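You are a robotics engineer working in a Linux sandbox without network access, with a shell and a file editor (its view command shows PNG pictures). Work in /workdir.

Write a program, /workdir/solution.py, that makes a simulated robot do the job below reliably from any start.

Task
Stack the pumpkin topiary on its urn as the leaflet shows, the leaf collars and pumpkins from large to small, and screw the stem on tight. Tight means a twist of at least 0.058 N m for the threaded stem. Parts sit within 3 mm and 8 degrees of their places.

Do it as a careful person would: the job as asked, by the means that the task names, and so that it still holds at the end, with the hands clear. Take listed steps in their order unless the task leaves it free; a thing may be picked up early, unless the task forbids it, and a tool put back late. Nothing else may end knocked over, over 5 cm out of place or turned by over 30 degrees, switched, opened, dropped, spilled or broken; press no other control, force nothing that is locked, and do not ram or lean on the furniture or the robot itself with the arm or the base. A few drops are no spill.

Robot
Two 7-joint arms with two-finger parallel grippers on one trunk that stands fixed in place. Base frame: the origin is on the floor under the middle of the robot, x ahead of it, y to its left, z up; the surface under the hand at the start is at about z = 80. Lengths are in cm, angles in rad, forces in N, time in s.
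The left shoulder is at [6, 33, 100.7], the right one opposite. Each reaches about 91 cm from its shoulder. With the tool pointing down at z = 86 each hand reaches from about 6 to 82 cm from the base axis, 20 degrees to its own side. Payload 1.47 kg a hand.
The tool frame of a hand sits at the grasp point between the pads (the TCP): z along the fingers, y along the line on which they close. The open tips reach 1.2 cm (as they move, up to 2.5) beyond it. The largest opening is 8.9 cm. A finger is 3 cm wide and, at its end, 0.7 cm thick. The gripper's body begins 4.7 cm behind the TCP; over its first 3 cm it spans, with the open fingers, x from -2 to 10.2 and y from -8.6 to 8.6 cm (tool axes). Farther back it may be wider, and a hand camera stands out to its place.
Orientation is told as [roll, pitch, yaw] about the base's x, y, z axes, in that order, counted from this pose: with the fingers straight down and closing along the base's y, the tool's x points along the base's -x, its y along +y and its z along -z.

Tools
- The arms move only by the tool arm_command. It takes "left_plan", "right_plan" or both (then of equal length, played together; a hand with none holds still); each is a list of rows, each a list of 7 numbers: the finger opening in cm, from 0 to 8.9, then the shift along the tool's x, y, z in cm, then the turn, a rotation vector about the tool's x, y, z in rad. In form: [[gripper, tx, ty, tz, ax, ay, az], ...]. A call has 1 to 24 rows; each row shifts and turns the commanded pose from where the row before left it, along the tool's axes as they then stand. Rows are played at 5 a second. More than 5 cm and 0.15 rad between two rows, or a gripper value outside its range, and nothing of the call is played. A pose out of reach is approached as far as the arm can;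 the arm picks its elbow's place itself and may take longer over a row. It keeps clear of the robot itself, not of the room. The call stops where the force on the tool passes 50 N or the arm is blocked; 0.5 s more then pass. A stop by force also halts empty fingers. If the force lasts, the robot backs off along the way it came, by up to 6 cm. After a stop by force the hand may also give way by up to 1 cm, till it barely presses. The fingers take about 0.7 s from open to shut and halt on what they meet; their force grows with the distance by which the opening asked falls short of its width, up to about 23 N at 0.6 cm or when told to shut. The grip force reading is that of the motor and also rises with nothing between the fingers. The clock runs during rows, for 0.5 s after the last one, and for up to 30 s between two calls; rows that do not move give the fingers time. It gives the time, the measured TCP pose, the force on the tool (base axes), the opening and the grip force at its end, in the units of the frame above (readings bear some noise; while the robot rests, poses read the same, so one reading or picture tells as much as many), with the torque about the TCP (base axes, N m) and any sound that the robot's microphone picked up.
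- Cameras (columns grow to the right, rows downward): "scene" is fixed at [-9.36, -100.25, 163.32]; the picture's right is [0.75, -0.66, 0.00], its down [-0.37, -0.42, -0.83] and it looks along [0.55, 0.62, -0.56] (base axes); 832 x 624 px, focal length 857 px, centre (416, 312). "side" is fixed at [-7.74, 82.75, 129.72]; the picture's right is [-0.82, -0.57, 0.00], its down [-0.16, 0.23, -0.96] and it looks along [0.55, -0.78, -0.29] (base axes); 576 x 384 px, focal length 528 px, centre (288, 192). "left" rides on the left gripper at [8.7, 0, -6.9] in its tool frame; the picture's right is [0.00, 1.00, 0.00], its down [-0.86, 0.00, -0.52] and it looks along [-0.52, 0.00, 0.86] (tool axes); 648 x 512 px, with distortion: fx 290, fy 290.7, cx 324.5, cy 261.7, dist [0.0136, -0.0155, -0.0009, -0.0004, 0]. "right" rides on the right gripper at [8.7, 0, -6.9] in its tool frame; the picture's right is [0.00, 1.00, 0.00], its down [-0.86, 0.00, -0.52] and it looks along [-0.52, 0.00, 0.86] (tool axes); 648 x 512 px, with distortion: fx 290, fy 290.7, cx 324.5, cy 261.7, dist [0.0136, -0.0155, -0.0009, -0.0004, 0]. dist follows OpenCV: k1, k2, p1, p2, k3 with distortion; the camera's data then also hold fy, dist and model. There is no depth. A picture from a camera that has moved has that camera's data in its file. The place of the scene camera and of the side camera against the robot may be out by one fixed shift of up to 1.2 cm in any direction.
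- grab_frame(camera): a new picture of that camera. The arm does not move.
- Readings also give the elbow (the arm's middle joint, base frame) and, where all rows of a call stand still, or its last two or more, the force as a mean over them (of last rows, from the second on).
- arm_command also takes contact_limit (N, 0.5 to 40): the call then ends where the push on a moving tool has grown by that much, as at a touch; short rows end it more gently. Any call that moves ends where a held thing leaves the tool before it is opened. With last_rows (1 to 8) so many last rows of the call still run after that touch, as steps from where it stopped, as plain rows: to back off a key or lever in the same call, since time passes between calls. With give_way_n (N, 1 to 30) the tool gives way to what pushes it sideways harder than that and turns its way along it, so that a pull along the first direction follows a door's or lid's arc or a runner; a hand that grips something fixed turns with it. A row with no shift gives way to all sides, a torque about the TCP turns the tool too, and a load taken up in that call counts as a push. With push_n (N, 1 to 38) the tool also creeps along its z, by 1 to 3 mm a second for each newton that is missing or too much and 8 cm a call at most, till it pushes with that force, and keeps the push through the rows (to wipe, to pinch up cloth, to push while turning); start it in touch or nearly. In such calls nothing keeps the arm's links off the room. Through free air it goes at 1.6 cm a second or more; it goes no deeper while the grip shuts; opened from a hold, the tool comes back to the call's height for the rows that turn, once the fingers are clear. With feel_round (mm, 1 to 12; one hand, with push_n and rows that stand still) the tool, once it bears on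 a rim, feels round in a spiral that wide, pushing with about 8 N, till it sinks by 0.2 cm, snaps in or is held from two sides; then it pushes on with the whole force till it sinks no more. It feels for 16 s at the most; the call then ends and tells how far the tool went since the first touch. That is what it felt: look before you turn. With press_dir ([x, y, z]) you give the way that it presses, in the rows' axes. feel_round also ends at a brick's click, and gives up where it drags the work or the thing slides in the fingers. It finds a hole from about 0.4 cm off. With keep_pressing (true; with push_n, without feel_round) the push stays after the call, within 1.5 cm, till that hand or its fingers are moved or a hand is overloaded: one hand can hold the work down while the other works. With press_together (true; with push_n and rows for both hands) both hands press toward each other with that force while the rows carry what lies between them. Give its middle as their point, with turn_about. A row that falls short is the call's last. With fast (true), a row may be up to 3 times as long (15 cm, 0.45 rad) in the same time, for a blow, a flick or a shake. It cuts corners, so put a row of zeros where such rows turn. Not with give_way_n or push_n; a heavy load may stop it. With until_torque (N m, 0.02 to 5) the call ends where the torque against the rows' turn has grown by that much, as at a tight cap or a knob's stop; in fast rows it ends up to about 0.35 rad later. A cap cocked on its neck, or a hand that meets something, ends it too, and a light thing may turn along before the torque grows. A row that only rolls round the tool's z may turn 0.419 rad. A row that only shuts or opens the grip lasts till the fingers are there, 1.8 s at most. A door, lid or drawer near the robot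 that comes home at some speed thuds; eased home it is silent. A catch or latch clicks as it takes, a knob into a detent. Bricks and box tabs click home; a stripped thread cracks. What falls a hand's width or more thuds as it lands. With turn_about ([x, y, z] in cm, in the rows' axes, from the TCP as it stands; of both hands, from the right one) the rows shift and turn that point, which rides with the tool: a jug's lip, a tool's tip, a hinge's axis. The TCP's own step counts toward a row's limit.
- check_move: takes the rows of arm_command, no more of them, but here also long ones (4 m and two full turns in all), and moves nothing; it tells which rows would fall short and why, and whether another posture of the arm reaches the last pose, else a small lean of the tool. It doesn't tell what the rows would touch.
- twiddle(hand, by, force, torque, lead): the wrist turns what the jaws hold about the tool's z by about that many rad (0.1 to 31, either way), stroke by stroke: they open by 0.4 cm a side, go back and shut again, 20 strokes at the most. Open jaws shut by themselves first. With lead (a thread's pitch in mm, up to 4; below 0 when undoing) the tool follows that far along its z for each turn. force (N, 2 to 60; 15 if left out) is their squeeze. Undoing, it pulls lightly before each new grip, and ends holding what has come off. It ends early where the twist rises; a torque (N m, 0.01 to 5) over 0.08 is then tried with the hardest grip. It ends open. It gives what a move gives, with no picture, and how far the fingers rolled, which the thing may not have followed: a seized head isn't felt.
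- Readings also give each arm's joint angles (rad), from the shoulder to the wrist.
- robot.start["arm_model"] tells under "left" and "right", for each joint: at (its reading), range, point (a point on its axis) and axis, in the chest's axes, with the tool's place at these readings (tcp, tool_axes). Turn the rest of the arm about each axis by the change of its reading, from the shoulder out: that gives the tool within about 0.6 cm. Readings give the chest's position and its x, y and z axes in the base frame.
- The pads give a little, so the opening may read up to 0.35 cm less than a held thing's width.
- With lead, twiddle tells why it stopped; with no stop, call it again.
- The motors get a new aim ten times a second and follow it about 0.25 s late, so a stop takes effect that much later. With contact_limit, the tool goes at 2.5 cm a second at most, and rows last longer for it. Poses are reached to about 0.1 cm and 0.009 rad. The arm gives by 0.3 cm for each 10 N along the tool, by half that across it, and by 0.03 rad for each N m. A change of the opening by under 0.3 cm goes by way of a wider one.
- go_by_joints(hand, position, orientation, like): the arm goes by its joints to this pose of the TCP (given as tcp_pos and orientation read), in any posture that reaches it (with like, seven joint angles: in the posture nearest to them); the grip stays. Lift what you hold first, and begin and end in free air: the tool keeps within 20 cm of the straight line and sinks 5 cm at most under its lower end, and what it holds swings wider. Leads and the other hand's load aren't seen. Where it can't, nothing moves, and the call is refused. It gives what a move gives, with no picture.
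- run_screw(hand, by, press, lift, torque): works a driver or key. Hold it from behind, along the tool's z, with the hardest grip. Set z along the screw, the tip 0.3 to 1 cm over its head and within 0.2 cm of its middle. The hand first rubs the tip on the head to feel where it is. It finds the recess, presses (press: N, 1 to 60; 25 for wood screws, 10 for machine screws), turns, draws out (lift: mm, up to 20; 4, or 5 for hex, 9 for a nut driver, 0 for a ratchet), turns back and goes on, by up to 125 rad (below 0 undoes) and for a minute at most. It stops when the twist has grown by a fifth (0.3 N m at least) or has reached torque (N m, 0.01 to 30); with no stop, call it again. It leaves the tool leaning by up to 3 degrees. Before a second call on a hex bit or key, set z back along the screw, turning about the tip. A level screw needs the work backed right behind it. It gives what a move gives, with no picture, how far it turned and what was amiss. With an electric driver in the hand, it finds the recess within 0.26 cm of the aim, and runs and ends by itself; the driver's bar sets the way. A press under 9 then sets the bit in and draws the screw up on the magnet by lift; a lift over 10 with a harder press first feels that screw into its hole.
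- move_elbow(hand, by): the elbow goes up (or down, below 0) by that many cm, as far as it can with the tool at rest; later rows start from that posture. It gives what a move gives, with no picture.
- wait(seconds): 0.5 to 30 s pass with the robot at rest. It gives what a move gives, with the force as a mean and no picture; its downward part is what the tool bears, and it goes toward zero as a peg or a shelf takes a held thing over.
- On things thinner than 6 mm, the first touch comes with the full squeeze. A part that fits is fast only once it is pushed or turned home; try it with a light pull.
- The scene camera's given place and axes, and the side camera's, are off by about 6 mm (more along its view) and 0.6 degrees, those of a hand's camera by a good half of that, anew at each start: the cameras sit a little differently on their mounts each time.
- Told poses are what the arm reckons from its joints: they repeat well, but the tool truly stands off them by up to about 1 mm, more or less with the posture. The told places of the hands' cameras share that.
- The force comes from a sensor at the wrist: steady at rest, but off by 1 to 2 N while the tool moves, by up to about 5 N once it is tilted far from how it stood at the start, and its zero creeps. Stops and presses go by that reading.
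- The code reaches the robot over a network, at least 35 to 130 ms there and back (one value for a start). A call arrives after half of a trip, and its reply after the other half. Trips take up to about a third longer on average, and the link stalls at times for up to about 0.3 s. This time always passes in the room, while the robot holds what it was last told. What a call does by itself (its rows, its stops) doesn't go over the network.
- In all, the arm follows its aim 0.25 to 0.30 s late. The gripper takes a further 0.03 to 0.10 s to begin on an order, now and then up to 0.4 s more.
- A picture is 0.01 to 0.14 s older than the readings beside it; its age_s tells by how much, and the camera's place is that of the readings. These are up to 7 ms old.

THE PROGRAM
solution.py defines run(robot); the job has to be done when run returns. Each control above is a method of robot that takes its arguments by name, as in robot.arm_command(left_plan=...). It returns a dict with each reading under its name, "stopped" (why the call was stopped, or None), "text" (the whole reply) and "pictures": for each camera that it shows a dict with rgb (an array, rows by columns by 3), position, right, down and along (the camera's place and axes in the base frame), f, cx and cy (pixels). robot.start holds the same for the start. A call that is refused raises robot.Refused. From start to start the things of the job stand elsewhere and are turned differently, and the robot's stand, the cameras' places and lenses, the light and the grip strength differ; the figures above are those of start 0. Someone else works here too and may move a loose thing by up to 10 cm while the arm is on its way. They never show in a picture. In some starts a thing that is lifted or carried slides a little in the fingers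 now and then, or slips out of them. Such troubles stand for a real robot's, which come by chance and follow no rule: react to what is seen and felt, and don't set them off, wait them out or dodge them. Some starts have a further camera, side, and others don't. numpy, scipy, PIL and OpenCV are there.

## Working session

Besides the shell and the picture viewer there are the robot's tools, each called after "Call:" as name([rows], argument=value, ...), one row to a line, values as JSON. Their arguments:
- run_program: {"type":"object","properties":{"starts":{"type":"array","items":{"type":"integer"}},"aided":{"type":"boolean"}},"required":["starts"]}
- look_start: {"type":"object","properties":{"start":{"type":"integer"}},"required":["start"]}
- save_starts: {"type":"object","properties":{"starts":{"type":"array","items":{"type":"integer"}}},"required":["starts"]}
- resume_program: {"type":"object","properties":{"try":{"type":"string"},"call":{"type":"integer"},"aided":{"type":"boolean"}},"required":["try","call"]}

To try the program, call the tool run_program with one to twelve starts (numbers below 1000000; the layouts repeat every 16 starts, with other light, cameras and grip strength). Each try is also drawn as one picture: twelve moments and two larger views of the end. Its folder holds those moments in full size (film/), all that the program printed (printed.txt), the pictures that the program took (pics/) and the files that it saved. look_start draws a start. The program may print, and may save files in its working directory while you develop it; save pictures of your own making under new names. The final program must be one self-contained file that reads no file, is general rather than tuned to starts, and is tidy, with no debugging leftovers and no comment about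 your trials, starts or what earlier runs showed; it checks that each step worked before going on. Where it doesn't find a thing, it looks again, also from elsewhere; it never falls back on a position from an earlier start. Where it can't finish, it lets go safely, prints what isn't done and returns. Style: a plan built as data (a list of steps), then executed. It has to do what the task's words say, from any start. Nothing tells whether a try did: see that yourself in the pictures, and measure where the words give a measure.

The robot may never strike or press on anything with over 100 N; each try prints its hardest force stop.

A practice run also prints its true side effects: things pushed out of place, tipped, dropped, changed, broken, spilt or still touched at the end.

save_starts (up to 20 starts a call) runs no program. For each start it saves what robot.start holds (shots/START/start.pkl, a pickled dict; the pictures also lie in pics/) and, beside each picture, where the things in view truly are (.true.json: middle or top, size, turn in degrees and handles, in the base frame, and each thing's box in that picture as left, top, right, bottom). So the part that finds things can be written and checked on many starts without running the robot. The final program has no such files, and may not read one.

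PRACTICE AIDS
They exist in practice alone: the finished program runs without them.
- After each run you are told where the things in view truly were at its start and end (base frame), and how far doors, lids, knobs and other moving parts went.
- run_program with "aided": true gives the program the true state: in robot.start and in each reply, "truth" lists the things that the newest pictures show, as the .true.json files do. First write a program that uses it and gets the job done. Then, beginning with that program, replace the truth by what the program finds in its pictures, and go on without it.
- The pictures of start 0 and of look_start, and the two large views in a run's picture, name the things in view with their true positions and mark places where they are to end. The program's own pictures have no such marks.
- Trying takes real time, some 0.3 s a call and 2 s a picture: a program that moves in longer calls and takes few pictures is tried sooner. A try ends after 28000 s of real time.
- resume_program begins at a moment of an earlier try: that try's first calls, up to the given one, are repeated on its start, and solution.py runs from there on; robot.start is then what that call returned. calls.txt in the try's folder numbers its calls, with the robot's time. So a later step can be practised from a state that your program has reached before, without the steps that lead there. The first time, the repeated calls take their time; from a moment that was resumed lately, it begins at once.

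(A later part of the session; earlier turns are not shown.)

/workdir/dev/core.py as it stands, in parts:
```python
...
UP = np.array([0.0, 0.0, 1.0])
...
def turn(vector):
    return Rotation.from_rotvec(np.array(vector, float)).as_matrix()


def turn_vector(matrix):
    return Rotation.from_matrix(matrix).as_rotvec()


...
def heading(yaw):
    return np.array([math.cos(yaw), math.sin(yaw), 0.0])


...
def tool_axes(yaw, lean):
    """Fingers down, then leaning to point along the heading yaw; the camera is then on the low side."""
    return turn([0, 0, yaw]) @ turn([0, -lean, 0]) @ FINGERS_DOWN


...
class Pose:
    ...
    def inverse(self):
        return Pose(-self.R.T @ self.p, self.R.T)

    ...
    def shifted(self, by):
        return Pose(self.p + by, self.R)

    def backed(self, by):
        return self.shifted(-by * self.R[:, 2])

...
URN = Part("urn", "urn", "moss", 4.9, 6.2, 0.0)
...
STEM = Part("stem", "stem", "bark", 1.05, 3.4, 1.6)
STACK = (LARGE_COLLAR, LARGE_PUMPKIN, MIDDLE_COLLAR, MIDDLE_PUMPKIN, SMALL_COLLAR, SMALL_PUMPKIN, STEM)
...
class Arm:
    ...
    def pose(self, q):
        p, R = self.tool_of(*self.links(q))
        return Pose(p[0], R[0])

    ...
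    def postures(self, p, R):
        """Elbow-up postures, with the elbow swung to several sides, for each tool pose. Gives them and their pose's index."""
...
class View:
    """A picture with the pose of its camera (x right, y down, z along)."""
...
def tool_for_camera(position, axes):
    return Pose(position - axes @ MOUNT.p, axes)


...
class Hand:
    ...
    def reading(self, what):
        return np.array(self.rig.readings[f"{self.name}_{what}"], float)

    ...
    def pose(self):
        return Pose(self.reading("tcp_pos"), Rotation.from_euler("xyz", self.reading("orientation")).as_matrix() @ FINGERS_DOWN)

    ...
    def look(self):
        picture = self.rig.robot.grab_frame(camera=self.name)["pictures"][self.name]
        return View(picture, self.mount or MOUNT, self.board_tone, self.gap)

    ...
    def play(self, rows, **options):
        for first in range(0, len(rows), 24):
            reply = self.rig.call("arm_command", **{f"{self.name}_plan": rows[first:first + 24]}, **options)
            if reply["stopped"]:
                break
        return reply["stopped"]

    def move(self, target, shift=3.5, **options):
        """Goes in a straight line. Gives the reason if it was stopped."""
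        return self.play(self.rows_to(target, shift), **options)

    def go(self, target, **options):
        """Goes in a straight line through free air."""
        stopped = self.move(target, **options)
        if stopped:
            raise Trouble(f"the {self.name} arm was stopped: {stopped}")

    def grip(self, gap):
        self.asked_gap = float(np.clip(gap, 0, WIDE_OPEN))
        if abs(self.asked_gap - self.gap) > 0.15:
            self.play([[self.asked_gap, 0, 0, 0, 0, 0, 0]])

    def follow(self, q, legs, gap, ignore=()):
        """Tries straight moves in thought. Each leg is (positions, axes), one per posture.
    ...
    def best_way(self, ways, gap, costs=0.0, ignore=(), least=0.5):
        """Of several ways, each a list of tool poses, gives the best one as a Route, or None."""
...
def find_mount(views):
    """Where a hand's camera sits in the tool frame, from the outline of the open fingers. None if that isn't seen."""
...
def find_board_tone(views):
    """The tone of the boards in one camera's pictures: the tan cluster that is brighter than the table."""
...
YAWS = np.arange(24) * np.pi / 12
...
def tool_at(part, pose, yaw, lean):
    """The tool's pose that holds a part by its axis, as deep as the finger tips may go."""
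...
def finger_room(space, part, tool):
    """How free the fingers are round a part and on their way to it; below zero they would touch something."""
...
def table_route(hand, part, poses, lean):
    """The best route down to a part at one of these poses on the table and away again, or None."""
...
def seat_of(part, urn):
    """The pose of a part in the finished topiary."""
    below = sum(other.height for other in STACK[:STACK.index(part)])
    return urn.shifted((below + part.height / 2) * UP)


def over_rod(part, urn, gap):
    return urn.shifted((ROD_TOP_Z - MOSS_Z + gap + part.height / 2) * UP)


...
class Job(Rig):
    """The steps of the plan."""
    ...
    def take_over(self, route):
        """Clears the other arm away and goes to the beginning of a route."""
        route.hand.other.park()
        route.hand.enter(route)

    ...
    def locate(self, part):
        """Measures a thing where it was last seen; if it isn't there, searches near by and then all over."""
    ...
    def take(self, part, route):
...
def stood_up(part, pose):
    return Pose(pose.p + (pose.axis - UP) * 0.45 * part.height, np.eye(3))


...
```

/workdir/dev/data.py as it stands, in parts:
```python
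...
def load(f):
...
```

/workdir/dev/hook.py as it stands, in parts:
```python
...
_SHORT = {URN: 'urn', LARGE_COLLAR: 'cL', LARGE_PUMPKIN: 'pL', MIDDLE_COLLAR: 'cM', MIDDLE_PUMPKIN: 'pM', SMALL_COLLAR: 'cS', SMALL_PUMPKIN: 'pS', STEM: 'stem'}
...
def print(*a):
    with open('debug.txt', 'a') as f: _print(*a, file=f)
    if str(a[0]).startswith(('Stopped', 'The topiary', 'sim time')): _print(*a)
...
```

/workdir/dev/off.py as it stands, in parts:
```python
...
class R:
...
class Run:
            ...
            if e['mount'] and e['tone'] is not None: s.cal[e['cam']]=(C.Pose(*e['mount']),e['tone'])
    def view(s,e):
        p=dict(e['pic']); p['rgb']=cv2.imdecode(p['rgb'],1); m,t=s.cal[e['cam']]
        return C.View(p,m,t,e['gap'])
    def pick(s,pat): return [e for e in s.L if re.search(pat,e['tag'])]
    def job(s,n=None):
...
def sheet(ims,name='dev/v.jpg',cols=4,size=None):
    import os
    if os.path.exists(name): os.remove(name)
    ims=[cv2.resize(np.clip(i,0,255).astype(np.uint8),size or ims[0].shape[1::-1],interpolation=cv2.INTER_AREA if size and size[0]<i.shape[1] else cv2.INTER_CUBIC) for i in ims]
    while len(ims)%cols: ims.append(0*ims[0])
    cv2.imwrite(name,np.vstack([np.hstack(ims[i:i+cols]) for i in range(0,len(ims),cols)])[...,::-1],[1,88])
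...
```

View /workdir/dev/v.jpg

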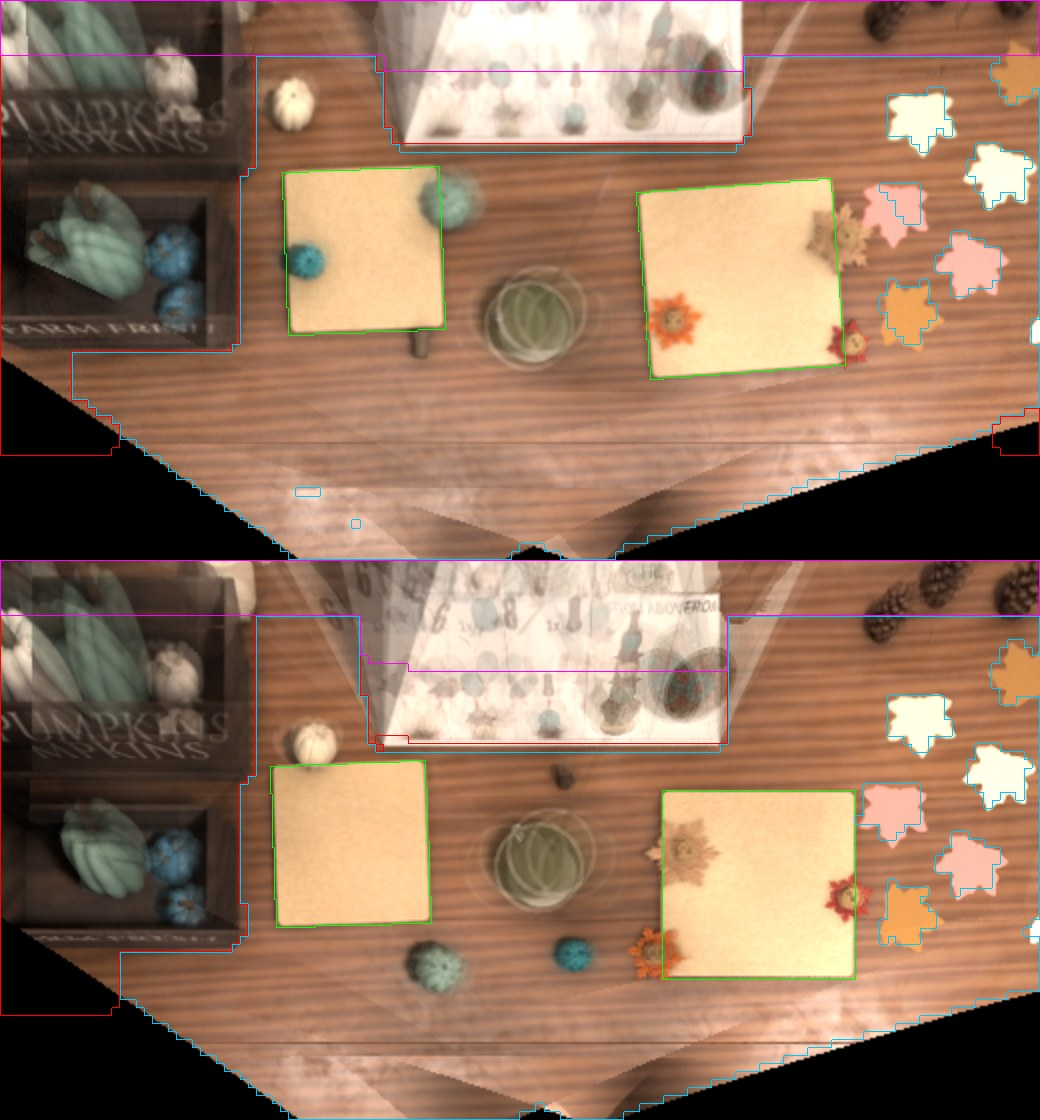

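```bash
cd /workdir && python3 - <<'E'
import sys; sys.path.insert(0,'dev')
from off import *
import json,glob
for st in (2,4):
    T=[t for f in glob.glob(f'shots/{st}/pics/*.true.json') for t in (lambda d: d if isinstance(d,list) else d['things'])(json.load(open(f)))]
    seen=set()
    for t in T:
        if any(k in t['name'] for k in('crate','leaflet','gourd')) and (t['name'],tuple(t['centre'])) not in seen:
            seen.add((t['name'],tuple(t['centre']))); print(st,t['name'],t['centre'],t['size'],t.get('turn'))
r=Run('011_start2'); j=r.job(); h=j.hands['left']; place=j.space.poses[C.MIDDLE_PUMPKIN].p
def why(h,ways,gap,ignore=()):
    p = np.array([[pose.p for pose in way] for way in ways]); R = np.array([[pose.R for pose in way] for way in ways])
    q, index = h.arm.postures(p[:, 0], R[:, 0])
    if not len(q): return 'no posture'
    legs = [(p[index, k], R[index, k]) for k in range(1, p.shape[1])]
    _, clear, slack, ease = h.follow(q, legs, gap, ignore)
    ok=(slack>.1)&(ease>.06)
    return len(q), ok.sum(), np.sort(clear[ok])[::-1][:4]
for distance,lean in ((15.5,-.2),(15.5,.1),(15.5,.4),(22.5,.3),(22.5,.6),(28,.6),(28,0.)):
    ways=[]
    for yaw in C.YAWS:
        slant=max(0,lean+.15); middle=place+distance*(np.cos(slant)*C.UP-np.sin(slant)*C.heading(yaw))
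        ways.append([C.tool_for_camera(middle+5*C.heading(yaw+a),C.tool_axes(yaw,lean)) for a in (np.pi,1.05,-1.05)])
    print(distance,lean,why(h,ways,8.9))
part=C.MIDDLE_PUMPKIN; pose=C.Pose(np.array([81.8,15.2,81.9]),np.eye(3))
for lean in (0,.3,.55,.66,.9,-.35,-.65,-.95):
    ways=[]
    for yaw in C.YAWS:
        t=C.tool_at(part,pose,yaw,lean)
        if C.finger_room(j.space,part,t)>0: ways.append([t.shifted(C.UP).backed(6),t.backed(2),t])
    print(lean,len(ways),ways and why(h,ways,7.1,(part,)))
E
```

```text
2 wooden crate [60.0, 36.0, 85.5] [15.0, 27.0, 11.0] None
2 tall foam gourd [62.0, 36.7, 87.5] [8.0, 8.1, 13.9] None
4 wooden crate [55.0, 36.0, 85.5] [15.0, 27.0, 11.0] None
4 tall foam gourd [57.0, 36.7, 87.5] [8.0, 8.1, 13.9] None
15.5 -0.2 (21, np.int64(14), array([-2., -2., -2., -2.]))
15.5 0.1 no posture
15.5 0.4 (42, np.int64(0), array([], dtype=float64))
22.5 0.3 (28, np.int64(0), array([], dtype=float64))
22.5 0.6 (60, np.int64(25), array([4.19, 4.19, 4.19, 4.19]))
28 0.6 (58, np.int64(33), array([7.96, 7.96, 7.96, 7.96]))
28 0.0 no posture
0 14 no posture
0.3 12 no posture
0.55 12 (21, np.int64(14), array([0.48, 0.48, 0.48, 0.48]))
0.66 10 (14, np.int64(14), array([0.68, 0.68, 0.68, 0.68]))
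0.9 10 (14, np.int64(14), array([-1.98, -1.98, -1.98, -1.98]))
-0.35 12 (7, np.int64(0), array([], dtype=float64))
-0.65 10 (14, np.int64(14), array([0.66, 0.66, 0.66, 0.66]))
-0.95 10 (14, np.int64(14), array([0.51, 0.51, 0.51, 0.51]))
```

```bash
cd /workdir && sed -n 240,252p runs/011_start3/calls.txt | cut -c1-150; sed -n 260,266p runs/010_start1/calls.txt | cut -c1-250; python3 - <<'E'
import sys; sys.path.insert(0,'dev')
from off import *
ims=[]
for run in ('010_start1','011_start3'):
    r=Run(run)
    es=r.pick('thread')
    for e in (es[0],es[1],es[3],es[-1]): ims.append(r.view(e).rgb*1.3)
sheet(ims,cols=4,size=(432,341))
E
```

```text
240 353.8 s grab_frame
241 354.8 s arm_command
242 355.9 s arm_command
243 358.9 s arm_command
244 360.3 s arm_command
245 361.9 s arm_command
246 363.0 s arm_command
247 364.4 s arm_command
248 366.4 s arm_command
249 368.5 s go_by_joints
250 370.4 s go_by_joints
251 372.1 s go_by_joints
252 372.2 s grab_frame
260 374.0 s arm_command
261 375.0 s arm_command
262 376.9 s arm_command
263 394.1 s arm_command
264 455.1 s twiddle
265 529.6 s twiddle
266 530.6 s arm_command
```

View /workdir/dev/v.jpg

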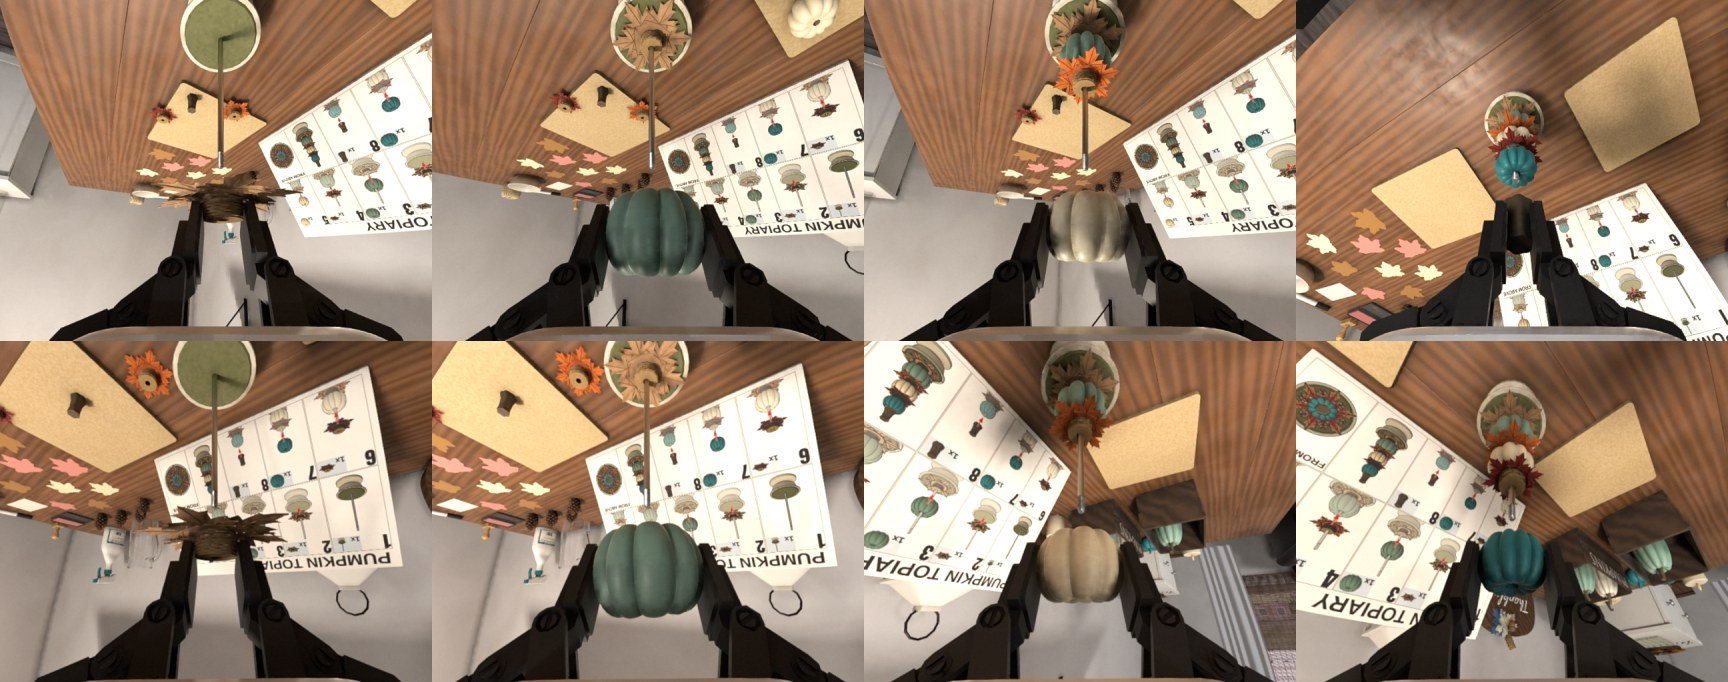

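```bash
cd /workdir && cat > dev/exp_stem.py <<'E'

import sys; sys.path.insert(0,'/workdir/dev'); import off as _off
def restore(spy, run, n, k):
    r = _off.Run(run); oj = r.job(n)
    now = spy.start; spy.start = dict(oj.robot.start)
    job = Job(spy); job.readings = now
    for name, h in job.hands.items():
        h.mount, h.board_tone = Pose(r.cal[name][0].p, r.cal[name][0].R), r.cal[name][1]; h.asked_gap = h.gap
    job.space.floor, job.space.bare, job.space.distance = oj.space.floor, oj.space.bare, oj.space.distance
    inv = {v: k for k, v in _SHORT.items()}
    job.space.poses = {inv[_off.NP[p]]: Pose(x.p, x.R) for p, x in oj.space.poses.items()}
    job.stacked = list(STACK[:k])
    return job

def _run(spy):
    job = restore(spy, '011_start3', 252, 6)
    pose = stood_up(STEM, job.locate(STEM)); job.space.poses[STEM] = pose
    hand, lean, urn = job.hands['right'], 0.48, job.space.poses[URN]
    job.take(STEM, table_route(hand, STEM, [pose], lean))
    ways = []; half = np.pi / 3
    seat = seat_of(STEM, urn).shifted(0.6 * UP)
    for yaw in YAWS:
        over = tool_at(STEM, over_rod(STEM, urn, 2.0), yaw + half, lean)
        ways.append([over.shifted(-3 * heading(yaw + half)), over] + [tool_at(STEM, seat, yaw + a, lean) for a in (half, 0, -half)] + [tool_at(STEM, seat, yaw - half, lean).backed(3)])
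    route = hand.best_way(ways, 3.8, 0.0, (STEM,))
    print('route', route.cost, np.degrees(YAWS[route.choice]))
    job.take_over(route); hand.look()
    axes = route.poses[1].R
    def tool_for(pose): return Pose(pose.p - axes @ hand.held.p, axes)
    def say(tag):
        F, T = hand.reading('force'), hand.reading('wrist_torque'); c = (hand.pose @ hand.held).p
        print(tag, 'stem', c - [*urn.p[:2], 0], 'F', F, 'T', np.round(T, 3).tolist(), 'gap', hand.gap, 'grip', hand.reading('grip_force'), 't', spy.t)
    hand.go(tool_for(over_rod(STEM, urn, 2.0))); say('over')
    hand.move(tool_for(over_rod(STEM, urn, -1.0)), shift=0.2, contact_limit=3); say('touch')
    hand.look()
    top = hand.pose
    def orbit(angle, drop, step=0.14, **o):
        now = hand.pose; n = math.ceil(abs(angle) / step)
        poses = [Pose(urn.p + turn(UP * angle * i / n) @ (now.p - urn.p) - UP * drop * i / n, turn(UP * angle * i / n) @ now.R) for i in range(n + 1)]
        steps = [a.inverse() @ b for a, b in zip(poses, poses[1:])]
        return hand.play([[hand.asked_gap, *s.p.tolist(), *turn_vector(s.R).tolist()] for s in steps], **o)
    for k in range(24):
        if k < 15:
            st = orbit(-2 * half, 0.033, until_torque=0.06); say(f'stroke {k} {st and st[:40]}')
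        else:
            for i in range(10):
                orbit(-2 * half / 10, 0.0033, step=0.07); say(f'  {k}.{i}')
                if abs(hand.reading('wrist_torque')[2] - t0) > 0.17: break
            else: i = 99
            if i < 99: break
        if k == 0:
            p = hand.pose; hand.move(p.shifted(0.25 * UP), shift=0.1); say('pull'); hand.move(p, shift=0.1); say('back')
        hand.grip(2.8); t0 = hand.reading('wrist_torque')[2]
        if k in (0, 14): say('open'); hand.look()
        orbit(half, 0); hand.move(top.shifted(-0.0333 * (k + 1) * UP))
        hand.grip(0)
        if k in (0, 1, 14): say('shut')
    hand.grip(2.8); say('end'); hand.look(); hand.move(hand.pose.backed(3)); hand.look()
E
cat dev/core.py dev/hook.py dev/exp_stem.py > solution.py; python3 -c "import solution"
```

```text
(no output)
```

Call:
resume_program(try="runs/011_start3", call=248, aided=true)

```text
start 3: the program crashed; ended at 366 s after 0 calls; force stops 0; side effects: none; picture: runs/012_start3/film.png
truly, at the start (base frame, cm): topiary urn middle [70.2, -13.7, 91.5], turned 180.0 degrees; leaf collar middle [75.2, -42.2, 81.7], turned 111.0 degrees; large topiary pumpkin middle [56.0, -15.0, 82.2], turned -37.0 degrees; leaf collar middle [68.7, -24.1, 80.8], turned -81.0 degrees; middle-sized topiary pumpkin middle [48.6, 4.1, 81.9], turned 161.0 degrees; leaf collar middle [58.4, -51.1, 81.7], turned -168.0 degrees; small topiary pumpkin middle [57.0, -25.2, 81.6], turned -130.0 degrees; threaded stem middle [65.1, -36.1, 82.6], turned -19.0 degrees; topiary pumpkin board middle [66.5, 6.6, 80.4], turned -95.0 degrees; fabric maple leaf middle [61.5, -61.3, 80.0], its own corners [[65.6, -59.9, 80.0], [57.8, -58.9, 80.0], [56.9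, -63.3, 80.0], [65.4, -64.4, 80.0]], 100% lying open; mini pumpkin middle [61.7, 28.0, 83.6], turned 118.0 degrees; fabric maple leaf middle [60.9, -80.8, 80.0], its own corners [[65.2, -80.9, 80.0], [58.3, -77.2, 80.0], [55.9, -81.0, 80.0], [63.5, -85.0, 80.0]], 100% lying open
truly, at the end (base frame, cm): topiary urn middle [70.2, -13.6, 91.5], turned 180.0 degrees; leaf collar middle [70.1, -13.6, 86.8], turned 138.0 degrees; large topiary pumpkin middle [70.1, -13.7, 89.8], turned -18.0 degrees; leaf collar middle [70.2, -13.6, 92.8], turned -51.0 degrees; middle-sized topiary pumpkin middle [70.3, -13.7, 95.5], turned -108.0 degrees; leaf collar middle [70.2, -13.6, 98.2], turned 176.0 degrees; small topiary pumpkin middle [70.2, -13.6, 100.6], turned -173.0 degrees; threaded stem middle [65.1, -36.1, 82.6], turned -19.0 degrees; topiary leaflet middle [92.5, -17.0, 93.3], turned -90.0 degrees; topiary pumpkin board middle [66.5, 6.6, 80.4], turned -95.0 degrees; topiary collar board middle [69.0, -40.5, 80.4], turned -90.0 degrees; lantern door middle [106.1, -3.2, 92.6], turned to 0.0 degrees (shut 0.0, open 120.0)
truly, parts that move: middle bench drawer slides from 0 (shut) to 360 (open) mm: 0 at the start, 0 to 0 on the way, 0 at the end; lantern door turns from 0 (shut) to 120 (open) degrees: 0 at the start, 0 to 0 on the way, 0 at the end; left bench drawer slides from 0 (shut) to 360 (open) mm: 0 at the start, 0 to 0 on the way, 0 at the end; right bench drawer slides from 0 (shut) to 360 (open) mm: 0 at the start, 0 to 0 on the way, 0 at the end
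sim time 0 calls 0 pics 0 cpu 1
Traceback (most recent call last):
  File "solution.py", line 1520, in run
    try: _run(spy)
         ~~~~^^^^^
  File "solution.py", line 1540, in _run
    job = restore(spy, '011_start3', 252, 6)
  File "solution.py", line 1528, in restore
    r = _off.Run(run); oj = r.job(n)
                            ~~~~~^^^
  File "/workdir/dev/off.py", line 22, in job
    h.mount,h.board_tone=s.cal[k]; r.start[k+'_joint angles']=[-0.01,-0.71,-0.24,2.12,-0.16,1.71,-2.46]
                         ~~~~~^^^
KeyError: 'left'
```

```bash
cd /workdir && python3 - <<'E'
p='dev/off.py'; s=open(p).read()
s=s.replace("    def view(s,e):","""        for k in C.HANDS:
            if k not in s.cal:
                vs=[C.View(dict(e['pic'],rgb=cv2.imdecode(e['pic']['rgb'],1)),C.MOUNT) for e in s.pick('^survey') if e['cam']==k]
                s.cal[k]=(C.find_mount(vs) or C.find_mount(vs[-2:]),C.find_board_tone(vs))
    def view(s,e):""")
open(p,'w').write(s)
E
python3 -c "
import sys; sys.path.insert(0,'dev')
from off import *
Run('011_start3').job(252)"
```

```text
(no output)
```

Call:
resume_program(try="runs/011_start3", call=248, aided=true)

```text
start 3: the program crashed; ended at 391 s after 16 calls; force stops 0; side effects: tp stem is still touched; picture: runs/013_start3/film.png
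truly, at the start (base frame, cm): topiary urn middle [70.2, -13.7, 91.5], turned 180.0 degrees; leaf collar middle [75.2, -42.2, 81.7], turned 111.0 degrees; large topiary pumpkin middle [56.0, -15.0, 82.2], turned -37.0 degrees; leaf collar middle [68.7, -24.1, 80.8], turned -81.0 degrees; middle-sized topiary pumpkin middle [48.6, 4.1, 81.9], turned 161.0 degrees; leaf collar middle [58.4, -51.1, 81.7], turned -168.0 degrees; small topiary pumpkin middle [57.0, -25.2, 81.6], turned -130.0 degrees; threaded stem middle [65.1, -36.1, 82.6], turned -19.0 degrees; topiary pumpkin board middle [66.5, 6.6, 80.4], turned -95.0 degrees; fabric maple leaf middle [61.5, -61.3, 80.0], its own corners [[65.6, -59.9, 80.0], [57.8, -58.9, 80.0], [56.9, -63.3, 80.0], [65.4, -64.4, 80.0]], 100% lying open; mini pumpkin middle [61.7, 28.0, 83.6], turned 118.0 degrees; fabric maple leaf middle [60.9, -80.8, 80.0], its own corners [[65.2, -80.9, 80.0], [58.3, -77.2, 80.0], [55.9, -81.0, 80.0], [63.5, -85.0, 80.0]], 100% lying open
truly, at the end (base frame, cm): topiary urn middle [70.2, -13.6, 91.5], turned 180.0 degrees; leaf collar middle [70.1, -13.6, 86.8], turned 138.0 degrees; large topiary pumpkin middle [70.1, -13.7, 89.8], turned -18.0 degrees; leaf collar middle [70.2, -13.6, 92.8], turned -51.0 degrees; middle-sized topiary pumpkin middle [70.3, -13.7, 95.5], turned -108.0 degrees; leaf collar middle [70.2, -13.6, 98.2], turned 176.0 degrees; small topiary pumpkin middle [70.2, -13.6, 100.6], turned -173.0 degrees; threaded stem middle [63.1, -38.0, 89.0], turned -19.0 degrees; topiary collar board middle [69.0, -40.5, 80.4], turned -90.0 degrees; fabric maple leaf middle [61.5, -61.3, 80.0], its own corners [[65.6, -59.9, 80.0], [57.8, -58.9, 80.0], [56.9, -63.3, 80.0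], [65.4, -64.4, 80.0]], 100% lying open; fabric maple leaf middle [75.2, -60.2, 80.0], its own corners [[76.9, -64.2, 80.0], [77.3, -56.4, 80.0], [72.9, -55.8, 80.0], [72.4, -64.3, 80.0]], 100% lying open; middle bench drawer middle [50.7, -19.0, 66.9], slid to 0.0 (shut 0.0, open 36.0); fabric maple leaf middle [68.2, -70.1, 80.0], its own corners [[68.4, -74.5, 80.0], [71.6, -67.2, 80.0], [67.6, -65.1, 80.0], [64.2, -73.0, 80.0]], 100% lying open; fabric maple leaf middle [86.7, -63.5, 80.0], its own corners [[88.8, -67.4, 80.0], [88.5, -59.5, 80.0], [84.0, -59.4, 80.0], [84.3, -67.9, 80.0]], 100% lying open; topiary leaflet middle [92.5, -17.0, 93.3], turned -90.0 degrees; fabric maple leaf middle [79.7, -73.7, 80.0], its own corners [[80.2, -78.1, 80.0], [82.9, -70.7, 80.0], [78.8, -68.8, 80.0], [75.8, -76.8, 80.0]], 100% lying open
truly, parts that move: lantern door turns from 0 (shut) to 120 (open) degrees: 0 at the start, 0 to 0 on the way, 0 at the end; middle bench drawer slides from 0 (shut) to 360 (open) mm: 0 at the start, 0 to 0 on the way, 0 at the end
sim time 391.0 calls 16 pics 4 cpu 4
Traceback (most recent call last):
  File "solution.py", line 1520, in run
    try: _run(spy)
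         ~~~~^^^^^
  File "solution.py", line 1550, in _run
    print('route', route.cost, np.degrees(YAWS[route.choice]))
                   ^^^^^^^^^^
AttributeError: 'NoneType' object has no attribute 'cost'
```

```bash
cd /workdir && grep -v "^    #.*HELD" runs/013_start3/debug.txt | sed 's/ grip / g /; s/stem \[/[/' | cut -c1-135 | awk 'NR<14 || /stroke|end|open|shut/ || NR%3==0' | head -60; tail -14 runs/013_start3/debug.txt | cut -c1-160
```

```text
  #8 measured [ 65.17 -36.08  82.69] tilt 0 fit 0.80 | err [0.07 0.02 0.09] tilt 0
    #11 presence stem 0.69
sim time 391.0 calls 16 pics 4 cpu 4
  #8 measured stem [ 65.17 -36.08  82.69] tilt 0 fit 0.80 | err [0.07 0.02 0.09] tilt 0
    #11 presence stem 0.69
sim time 391.0 calls 16 pics 4 cpu 4
```

```bash
cd /workdir && python3 - <<'E'
import sys; sys.path.insert(0,'dev')
from off import *
from core import *
j=Run('011_start3').job(252); h=j.hands['right']
for xy in ((70.2,-13.7),(67.5,1.9),(73,0),(47,-5)):
  urn=Pose(np.array([*xy,86.]),np.eye(3)); d=urn.p-j.space.poses[URN].p
  for p in (URN,*STACK[:6]): j.space.poses[p]=j.space.poses[p].shifted(d)
  seat=seat_of(STEM,urn).shifted(.6*UP); out=[]
  for half in (np.pi/3,np.pi/6):
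    for lean in (0,.3,.48,.66,.8):
      ways=[]
      for yaw in YAWS:
        over=tool_at(STEM,over_rod(STEM,urn,2.0),yaw,lean)
        ways.append([over.shifted(-3*heading(yaw)),over]+[tool_at(STEM,seat,yaw+a,lean) for a in (0,-half,0,half,0)]+[tool_at(STEM,seat,yaw,lean).backed(3)])
      rs=[hh.best_way(ways,3.8,0.,(STEM,)) for hh in j.hands.values()]
      out.append('/'.join(f'{r.cost:.1f}' if r else '-' for r in rs))
  print(xy,out)
E
```

```text
(70.2, -13.7) ['-/-', '-/-', '-/-', '-/-', '-/-', '-/-', '-/2.0', '-/1.7', '-/1.4', '-/1.4']
(67.5, 1.9) ['-/-', '-/-', '-/-', '-/-', '-/-', '-/-', '2.8/-', '2.1/2.1', '1.5/1.7', '1.4/1.6']
(73, 0) ['-/-', '-/-', '-/-', '-/-', '-/-', '-/-', '-/-', '-/-', '2.4/2.4', '1.8/1.8']
(47, -5) ['1.4/1.3', '1.5/1.4', '2.1/1.4', '2.1/1.4', '2.0/1.4', '1.3/1.3', '1.3/1.3', '1.4/1.3', '1.4/1.4', '1.4/1.4']
```

```bash
cd /workdir && python3 - <<'E'
p='dev/exp_stem.py'; s=open(p).read()
s=s.replace("half = np.pi / 3","half = np.pi / 6").replace("0.48","0.55").replace("range(24)","range(44)").replace("if k < 15:","if k < 32:").replace("0.033, until","0.0167, until").replace("-0.0333 *","-0.0167 *")
s=s.replace("for i in range(10):","for i in range(5):").replace("-2 * half / 10, 0.0033","-2 * half / 5, 0.0033").replace("(0, 14)","(0, 31)").replace("(0, 1, 14)","(0, 1, 31)").replace("orbit(half, 0); hand.move(top","hand.move(top")
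open(p,'w').write(s)
E
cat dev/core.py dev/hook.py dev/exp_stem.py > solution.py; python3 -c "import solution"
```

```text
(no output)
```

Call:
resume_program(try="runs/011_start3", call=248, aided=true)

```text
start 3: the program ran to its end; ended at 744 s after 256 calls; force stops 0; side effects: none; picture: runs/014_start3/film.png
truly, at the start (base frame, cm): topiary urn middle [70.2, -13.7, 91.5], turned 180.0 degrees; leaf collar middle [75.2, -42.2, 81.7], turned 111.0 degrees; large topiary pumpkin middle [56.0, -15.0, 82.2], turned -37.0 degrees; leaf collar middle [68.7, -24.1, 80.8], turned -81.0 degrees; middle-sized topiary pumpkin middle [48.6, 4.1, 81.9], turned 161.0 degrees; leaf collar middle [58.4, -51.1, 81.7], turned -168.0 degrees; small topiary pumpkin middle [57.0, -25.2, 81.6], turned -130.0 degrees; threaded stem middle [65.1, -36.1, 82.6], turned -19.0 degrees; topiary pumpkin board middle [66.5, 6.6, 80.4], turned -95.0 degrees; fabric maple leaf middle [61.5, -61.3, 80.0], its own corners [[65.6, -59.9, 80.0], [57.8, -58.9, 80.0], [56.9, -63.3, 80.0], [65.4, -64.4, 80.0]], 100% lying open; mini pumpkin middle [61.7, 28.0, 83.6], turned 118.0 degrees; fabric maple leaf middle [60.9, -80.8, 80.0], its own corners [[65.2, -80.9, 80.0], [58.3, -77.2, 80.0], [55.9, -81.0, 80.0], [63.5, -85.0, 80.0]], 100% lying open
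truly, at the end (base frame, cm): topiary urn middle [70.2, -13.6, 91.5], turned -180.0 degrees; leaf collar middle [70.2, -13.5, 86.8], turned 139.0 degrees; large topiary pumpkin middle [70.2, -13.6, 89.8], turned -18.0 degrees; leaf collar middle [70.2, -13.5, 92.8], turned -51.0 degrees; middle-sized topiary pumpkin middle [70.2, -13.6, 95.5], turned -108.0 degrees; leaf collar middle [70.2, -13.5, 98.2], turned 177.0 degrees; small topiary pumpkin middle [70.3, -13.6, 100.6], turned -172.0 degrees; threaded stem middle [70.2, -13.6, 103.9], turned 77.0 degrees; topiary leaflet middle [92.5, -17.0, 93.3], turned -90.0 degrees; topiary pumpkin board middle [66.5, 6.6, 80.4], turned -95.0 degrees; topiary collar board middle [69.0, -40.5, 80.4], turned -90.0 degrees; lantern door middle [106.1, -3.2, 92.6], turned to 0.0 degrees (shut 0.0, open 120.0)
truly, parts that move: lantern door turns from 0 (shut) to 120 (open) degrees: 0 at the start, 0 to 0 on the way, 0 at the end; middle bench drawer slides from 0 (shut) to 360 (open) mm: 0 at the start, 0 to 0 on the way, 0 at the end
sim time 743.5 calls 256 pics 10 cpu 5
```

```bash
cd /workdir && sed 's/ grip / g /; s/stem \[/[/' runs/014_start3/debug.txt | cut -c1-135 | awk '!/stroke/ || NR%4==0' | head -70
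```

```text
  #8 measured [ 65.16 -36.12  82.66] tilt 0 fit 0.81 | err [ 0.06 -0.02  0.06] tilt 0
    #13 presence stem 0.85
route 1.5822468193605361 59.99999999999999
    #21 HELD stem true-thought [-0.01  0.01 -0.12] in tool [0.05 0.01 0.1 ] tilt 5 gap 1.55; urn true-thought [-0.06  0.02]
over [ -0.06   0.06 106.83] F [ 0.4 -0.5 -0.5] T [0.09, 0.04, 0.03] gap 1.55 g 19.9 t 397.1
    #23  arm_command  stop=stopped in row 15 (right hand): LIMIT was asked; the commanded pose now lies on the row's line, as far along
touch [ -0.06  -0.01 104.59] F [ 0.5 -0.6 -0.2] T [0.11, 0.0, 0.05] gap 1.55 g 20.3 t 400.6
    #24 HELD stem true-thought [-0.01  0.06 -0.06] in tool [-0.02  0.01  0.08] tilt 0 gap 1.55; urn true-thought [-0.06  0.02]
    #25  arm_command  stop=stopped in row 2 (right hand): the torque grew by the amount asked; the commanded pose is now the measured o
pull [ -0.06  -0.02 104.83] F [ 0.6 -0.5 -0.9] T [0.11, 0.07, 0.05] gap 1.55 g 19.6 t 403.1
back [ -0.03   0.01 104.59] F [ 0.7 -0.7 -0.8] T [0.14, 0.07, 0.05] gap 1.55 g 19.4 t 404.3
open [ -0.03   0.01 104.59] F [ 0.6 -0.7 -0.6] T [0.13, 0.07, 0.05] gap 2.75 g 0.0 t 405.4
    #29 HELD stem true-thought [-0.08  0.02 -0.1 ] in tool [0.03 0.08 0.1 ] tilt 0 gap 2.75; urn true-thought [-0.06  0.02]
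shut [ -0.06  -0.02 104.58] F [ 0.4 -1.8 -0.4] T [0.11, 0.09, 0.06] gap 1.55 g 19.8 t 408.3
    #32  arm_command  stop=stopped in row 3 (right hand): the torque grew by the amount asked; the commanded pose is now the measured o
shut [ -0.06  -0.06 104.48] F [ 2.4 -0.7 -0.8] T [0.13, 0.07, 0.03] gap 1.6 g 19.8 t 412.6
    #36  arm_command  stop=stopped in row 3 (right hand): the torque grew by the amount asked; the commanded pose is now the measured o
stroke 2 stopped in row 3 (right hand): the torqu [ -0.04  -0.05 104.49] F [ 2.1 -1.2 -0.7] T [0.01, 0.11, 0.05] gap 1.6 g 19.5 t 413.6
    #44  arm_command  stop=stopped in row 3 (right hand): the torque grew by the amount asked; the commanded pose is now the measured o
stroke 5 None [ -0.03  -0.04 104.51] F [ 2.6  0.4 -0.8] T [0.0, -0.02, 0.0] gap 1.6 g 20.4 t 430.6
    #52  arm_command  stop=stopped in row 3 (right hand): the torque grew by the amount asked; the commanded pose is now the measured o
    #60  arm_command  stop=stopped in row 3 (right hand): the torque grew by the amount asked; the commanded pose is now the measured o
    #72  arm_command  stop=stopped in row 5 (right hand): the torque grew by the amount asked; the commanded pose is now the measured o
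stroke 14 None [ -0.09  -0.05 104.31] F [ 2.1 -1.  -0.6] T [-0.01, 0.0, 0.0] gap 1.55 g 19.7 t 491.2
    #92  arm_command  stop=stopped in row 3 (right hand): the torque grew by the amount asked; the commanded pose is now the measured o
stroke 17 None [ -0.05  -0.03 104.29] F [ 1.7 -1.2 -0.6] T [0.0, 0.0, 0.0] gap 1.55 g 20.4 t 509.3
    #108  arm_command  stop=stopped in row 2 (right hand): the torque grew by the amount asked; the commanded pose is now the measured 
stroke 20 stopped in row 2 (right hand): the torqu [ -0.03  -0.02 104.26] F [-0.7 -1.4  0.1] T [0.06, 0.02, 0.03] gap 1.55 g 20.1 t 529
stroke 24 None [ -0.01  -0.03 104.16] F [ 1.7 -1.  -0.3] T [-0.13, -0.05, -0.03] gap 1.55 g 19.8 t 558.6
    #136  arm_command  stop=stopped in row 2 (right hand): the torque grew by the amount asked; the commanded pose is now the measured 
stroke 27 stopped in row 2 (right hand): the torqu [ -0.04  -0.03 104.11] F [ 0.8 -2.   0.3] T [0.0, 0.1, 0.04] gap 1.55 g 19.8 t 579.1
stroke 31 None [ -0.07  -0.04 104.05] F [-1.4 -1.  -0.3] T [-0.08, 0.01, 0.0] gap 1.55 g 20.1 t 605.9
open [ -0.02   0.06 104.04] F [ 0.2  0.1 -0.6] T [-0.01, -0.01, 0.01] gap 2.8 g 0.1 t 607.0
    #154 HELD stem true-thought [-0.03 -0.02  0.07] in tool [-0.01 -0.   -0.08] tilt 0 gap 2.8; urn true-thought [-0.06  0.02]
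shut [ -0.05  -0.09 104.04] F [ 2.6 -0.3 -0.2] T [0.09, -0.09, -0.01] gap 1.55 g 19.5 t 610.7
  32.0 [ -0.05  -0.07 104.06] F [ 2.9 -0.8 -0.5] T [0.09, -0.16, 0.02] gap 1.55 g 19.9 t 611.9
  32.1 [ -0.15  -0.08 104.04] F [ 2.3 -1.1  0.4] T [0.08, -0.03, 0.01] gap 1.55 g 19.7 t 613.2
  32.2 [ -0.15  -0.05 104.06] F [ 2.4 -0.9 -0.1] T [0.07, -0.04, 0.02] gap 1.55 g 19.7 t 614.5
  32.3 [ -0.11  -0.06 104.07] F [ 1.6 -2.1 -0.3] T [0.0, -0.08, 0.0] gap 1.55 g 19.9 t 615.8
  32.4 [ -0.15   0.02 104.09] F [ 1.5 -2.1 -0.2] T [-0.04, -0.05, 0.0] gap 1.55 g 20.3 t 617.0
  33.0 [ -0.07  -0.09 104.02] F [ 2.1 -0.7  0. ] T [0.08, 0.06, 0.02] gap 1.55 g 19.3 t 622.7
  33.1 [ -0.12  -0.1  104.  ] F [ 2.7 -0.6 -0.1] T [0.06, -0.01, 0.03] gap 1.55 g 20.3 t 624.0
  33.2 [ -0.15  -0.09 104.02] F [ 2.5 -0.6 -0.4] T [0.07, -0.06, 0.0] gap 1.55 g 20.8 t 625.2
  33.3 [ -0.12  -0.06 104.01] F [ 1.8 -1.7  0.1] T [-0.01, -0.03, -0.01] gap 1.55 g 19.9 t 626.5
  33.4 [ -0.15  -0.01 104.01] F [ 1.5 -1.8  0.1] T [-0.02, 0.02, -0.01] gap 1.55 g 20.3 t 627.7
  34.0 [ -0.07  -0.04 104.02] F [ 0.5 -1.4 -0.3] T [0.13, 0.01, 0.01] gap 1.55 g 20.5 t 633.4
  34.1 [ -0.09  -0.04 104.04] F [ 2.2 -0.4 -0.4] T [0.1, -0.01, 0.0] gap 1.55 g 19.8 t 634.7
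  34.2 [ -0.12  -0.03 104.03] F [ 2.3 -0.6  0. ] T [0.07, -0.01, 0.0] gap 1.55 g 20.2 t 635.9
  34.3 [ -0.07  -0.02 104.03] F [ 1.3 -1.8 -0.4] T [-0.01, -0.02, 0.0] gap 1.55 g 20.0 t 637.1
  34.4 [ -0.05   0.04 104.05] F [-0.3 -1.9 -0.1] T [-0.1, 0.0, -0.03] gap 1.55 g 20.4 t 638.4
  35.0 [ -0.05  -0.04 104.02] F [-0.2 -0.6 -0.5] T [0.09, -0.02, 0.03] gap 1.55 g 20.3 t 644.3
  35.1 [ -0.07  -0.04 103.99] F [-0.4  0.  -0.4] T [0.08, 0.0, 0.04] gap 1.55 g 19.7 t 645.6
  35.2 [ -0.07  -0.06 103.99] F [ 0.  -0.2 -0.5] T [0.04, 0.02, 0.04] gap 1.55 g 19.9 t 646.8
  35.3 [ -0.08  -0.03 104.  ] F [ 2.2  0.  -0.8] T [0.05, -0.08, 0.01] gap 1.55 g 19.9 t 648.0
  35.4 [ -0.1   -0.01 103.99] F [ 2.  -0.4 -0.2] T [-0.05, -0.07, -0.02] gap 1.55 g 20.3 t 649.3
  36.0 [ -0.05  -0.01 104.06] F [-2.  -1.9  2.2] T [0.07, 0.01, 0.04] gap 1.55 g 20.2 t 654.9
  36.1 [ -0.08  -0.04 104.06] F [ 0.8 -0.5  0.7] T [0.07, -0.01, 0.02] gap 1.55 g 20.0 t 656.1
  36.2 [ -0.08  -0.02 104.04] F [ 1.4 -1.7 -0.3] T [0.07, -0.06, -0.01] gap 1.55 g 20.2 t 657.4
  36.3 [ -0.06  -0.   104.02] F [-0.1 -1.8 -0.5] T [0.03, -0.02, -0.01] gap 1.55 g 19.7 t 658.6
  36.4 [ -0.09   0.   104.04] F [-0.6 -2.1 -0.4] T [0.01, 0.01, -0.02] gap 1.55 g 20.1 t 659.8
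  37.0 [ -0.07  -0.04 103.91] F [-0.6 -0.2 -0.2] T [0.08, 0.02, 0.03] gap 1.55 g 20.0 t 665.6
  37.1 [ -0.08  -0.04 103.93] F [-0.5 -0.4 -0.2] T [0.07, 0.0, 0.04] gap 1.55 g 19.5 t 666.9
  37.2 [ -0.08  -0.05 103.93] F [ 0.1  0.3 -0.3] T [0.02, 0.01, 0.04] gap 1.55 g 19.6 t 668.1
  37.3 [ -0.1   -0.07 103.93] F [ 0.1 -1.4 -0.4] T [0.0, 0.0, 0.0] gap 1.55 g 19.8 t 669.3
  37.4 [ -0.13   0.01 103.94] F [ 1.1 -1.6 -0.1] T [-0.03, -0.04, -0.01] gap 1.55 g 20.0 t 670.6
  38.0 [ -0.07  -0.07 103.94] F [-0.7 -0.9 -0.2] T [0.01, -0.14, 0.02] gap 1.55 g 20.0 t 676.2
  38.1 [ -0.09  -0.08 103.95] F [ 1.9  0.  -0.5] T [0.04, -0.16, 0.03] gap 1.55 g 19.5 t 677.4
  38.2 [ -0.15  -0.07 103.95] F [ 2.7 -0.6 -0.3] T [0.01, -0.09, 0.02] gap 1.55 g 19.5 t 678.6
  38.3 [ -0.12  -0.04 103.95] F [ 0.8 -0.3  0. ] T [-0.09, -0.04, 0.02] gap 1.55 g 19.1 t 679.9
  38.4 [ -0.15  -0.03 103.96] F [ 1.4 -1.6 -0.5] T [-0.04, -0.06, -0.02] gap 1.55 g 20.5 t 681.1
```

```bash
cd /workdir && sed 's/ grip / g /; s/stem \[/[/' runs/014_start3/debug.txt | tail -30 | cut -c1-100; grep -c "torque grew" runs/014_start3/debug.txt
```

```text
  38.4 [ -0.15  -0.03 103.96] F [ 1.4 -1.6 -0.5] T [-0.04, -0.06, -0.02] gap 1.55 g 20.5 t 681.1
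  39.0 [ -0.07  -0.06 103.93] F [ 0.8 -1.2 -0.5] T [0.1, 0.01, 0.02] gap 1.55 g 20.0 t 686.7
  39.1 [ -0.09  -0.04 103.93] F [ 2.3 -0.1 -0.6] T [0.08, -0.02, 0.02] gap 1.55 g 19.4 t 687.9
  39.2 [ -0.14  -0.03 103.93] F [ 2.1 -0.7 -0.5] T [0.02, -0.04, 0.0] gap 1.55 g 19.6 t 689.2
  39.3 [ -0.09   0.01 103.92] F [-0.1 -2.3 -0.6] T [0.0, 0.05, 0.02] gap 1.55 g 20.2 t 690.4
  39.4 [ -0.05   0.05 103.96] F [-0.9 -1.9 -0.4] T [-0.08, 0.02, -0.01] gap 1.55 g 20.1 t 691.7
  40.0 [ -0.07  -0.05 103.9 ] F [-0.5 -1.2 -0.1] T [0.09, -0.01, 0.05] gap 1.55 g 19.7 t 697.4
  40.1 [ -0.08  -0.03 103.92] F [ 0.4 -0.5 -0.5] T [0.12, 0.03, 0.03] gap 1.55 g 20.2 t 698.7
  40.2 [ -0.09  -0.03 103.91] F [-0.5 -0.5 -1.1] T [0.05, 0.02, 0.06] gap 1.55 g 19.7 t 700.7
  40.3 [ -0.09  -0.05 103.9 ] F [-0.1 -1.5 -2.2] T [-0.01, 0.02, 0.01] gap 1.55 g 20.3 t 702.0
  40.4 [ -0.07  -0.   103.91] F [-0.9 -2.1 -2.2] T [-0.01, -0.02, 0.02] gap 1.55 g 20.4 t 703.4
  41.0 [ -0.07  -0.01 103.92] F [ 0.7 -0.8 -0.5] T [0.07, -0.11, 0.05] gap 1.55 g 20.1 t 709.8
  41.1 [ -0.05  -0.   103.92] F [ 1.7 -1.5 -0.4] T [0.01, -0.13, 0.03] gap 1.55 g 19.9 t 711.0
  41.2 [ -0.06   0.01 103.93] F [ 1.2 -2.  -0.5] T [0.01, -0.07, -0.01] gap 1.55 g 20.2 t 712.3
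  41.3 [ -0.1    0.01 103.95] F [ 1.8 -1.5 -0.6] T [-0.01, -0.09, 0.02] gap 1.55 g 20.0 t 713.5
  41.4 [ -0.09   0.06 103.95] F [ 0.9 -2.1 -0.6] T [-0.01, 0.01, 0.01] gap 1.55 g 20.1 t 714.8
  42.0 [ -0.07  -0.02 103.84] F [-1.7 -1.8 -0.1] T [0.12, -0.07, 0.03] gap 1.6 g 20.3 t 720.3
  42.1 [ -0.09  -0.04 103.85] F [-1.4 -2.2 -0.4] T [0.04, -0.01, 0.02] gap 1.55 g 19.8 t 722.4
  42.2 [ -0.07  -0.   103.85] F [-1.3 -1.9 -0.3] T [0.01, -0.03, 0.01] gap 1.55 g 20.1 t 723.6
  42.3 [ -0.05  -0.01 103.86] F [-1.4 -1.4 -0.5] T [0.01, 0.01, 0.03] gap 1.55 g 19.9 t 724.9
  42.4 [ -0.07   0.06 103.86] F [-1.6 -1.8 -0.5] T [-0.06, -0.05, -0.01] gap 1.55 g 19.7 t 726.1
  43.0 [ -0.03  -0.04 103.87] F [-2.2 -1.   2. ] T [0.13, 0.0, 0.07] gap 1.55 g 20.3 t 731.8
  43.1 [ -0.06  -0.04 103.88] F [-1.5  0.2  0.5] T [0.11, -0.05, 0.04] gap 1.55 g 19.6 t 733.0
  43.2 [ -0.08  -0.03 103.87] F [-1.6  0.2 -0.1] T [0.06, 0.03, 0.04] gap 1.55 g 19.7 t 734.3
  43.3 [ -0.1   -0.02 103.89] F [-0.3  0.5 -0.5] T [0.08, 0.0, 0.04] gap 1.55 g 19.6 t 735.5
  43.4 [ -0.11   0.01 103.86] F [-1.4  0.4 -0.6] T [0.01, 0.0, 0.01] gap 1.55 g 20.0 t 736.7
end [ -0.04  -0.01 103.82] F [ 0.2 -1.2 -0.4] T [0.17, 0.02, 0.02] gap 2.8 g 0.0 t 742.4
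    #254 HELD stem true-thought [-0.02  0.02  0.08] in tool [-0.06  0.02 -0.06] tilt 0 gap 2.8; urn 
    #256 HELD stem true-thought [-0.06  1.61 -2.46] in tool [-0.07  0.03  2.94] tilt 0 gap 2.8; urn 
sim time 743.5 calls 256 pics 10 cpu 5
10
```

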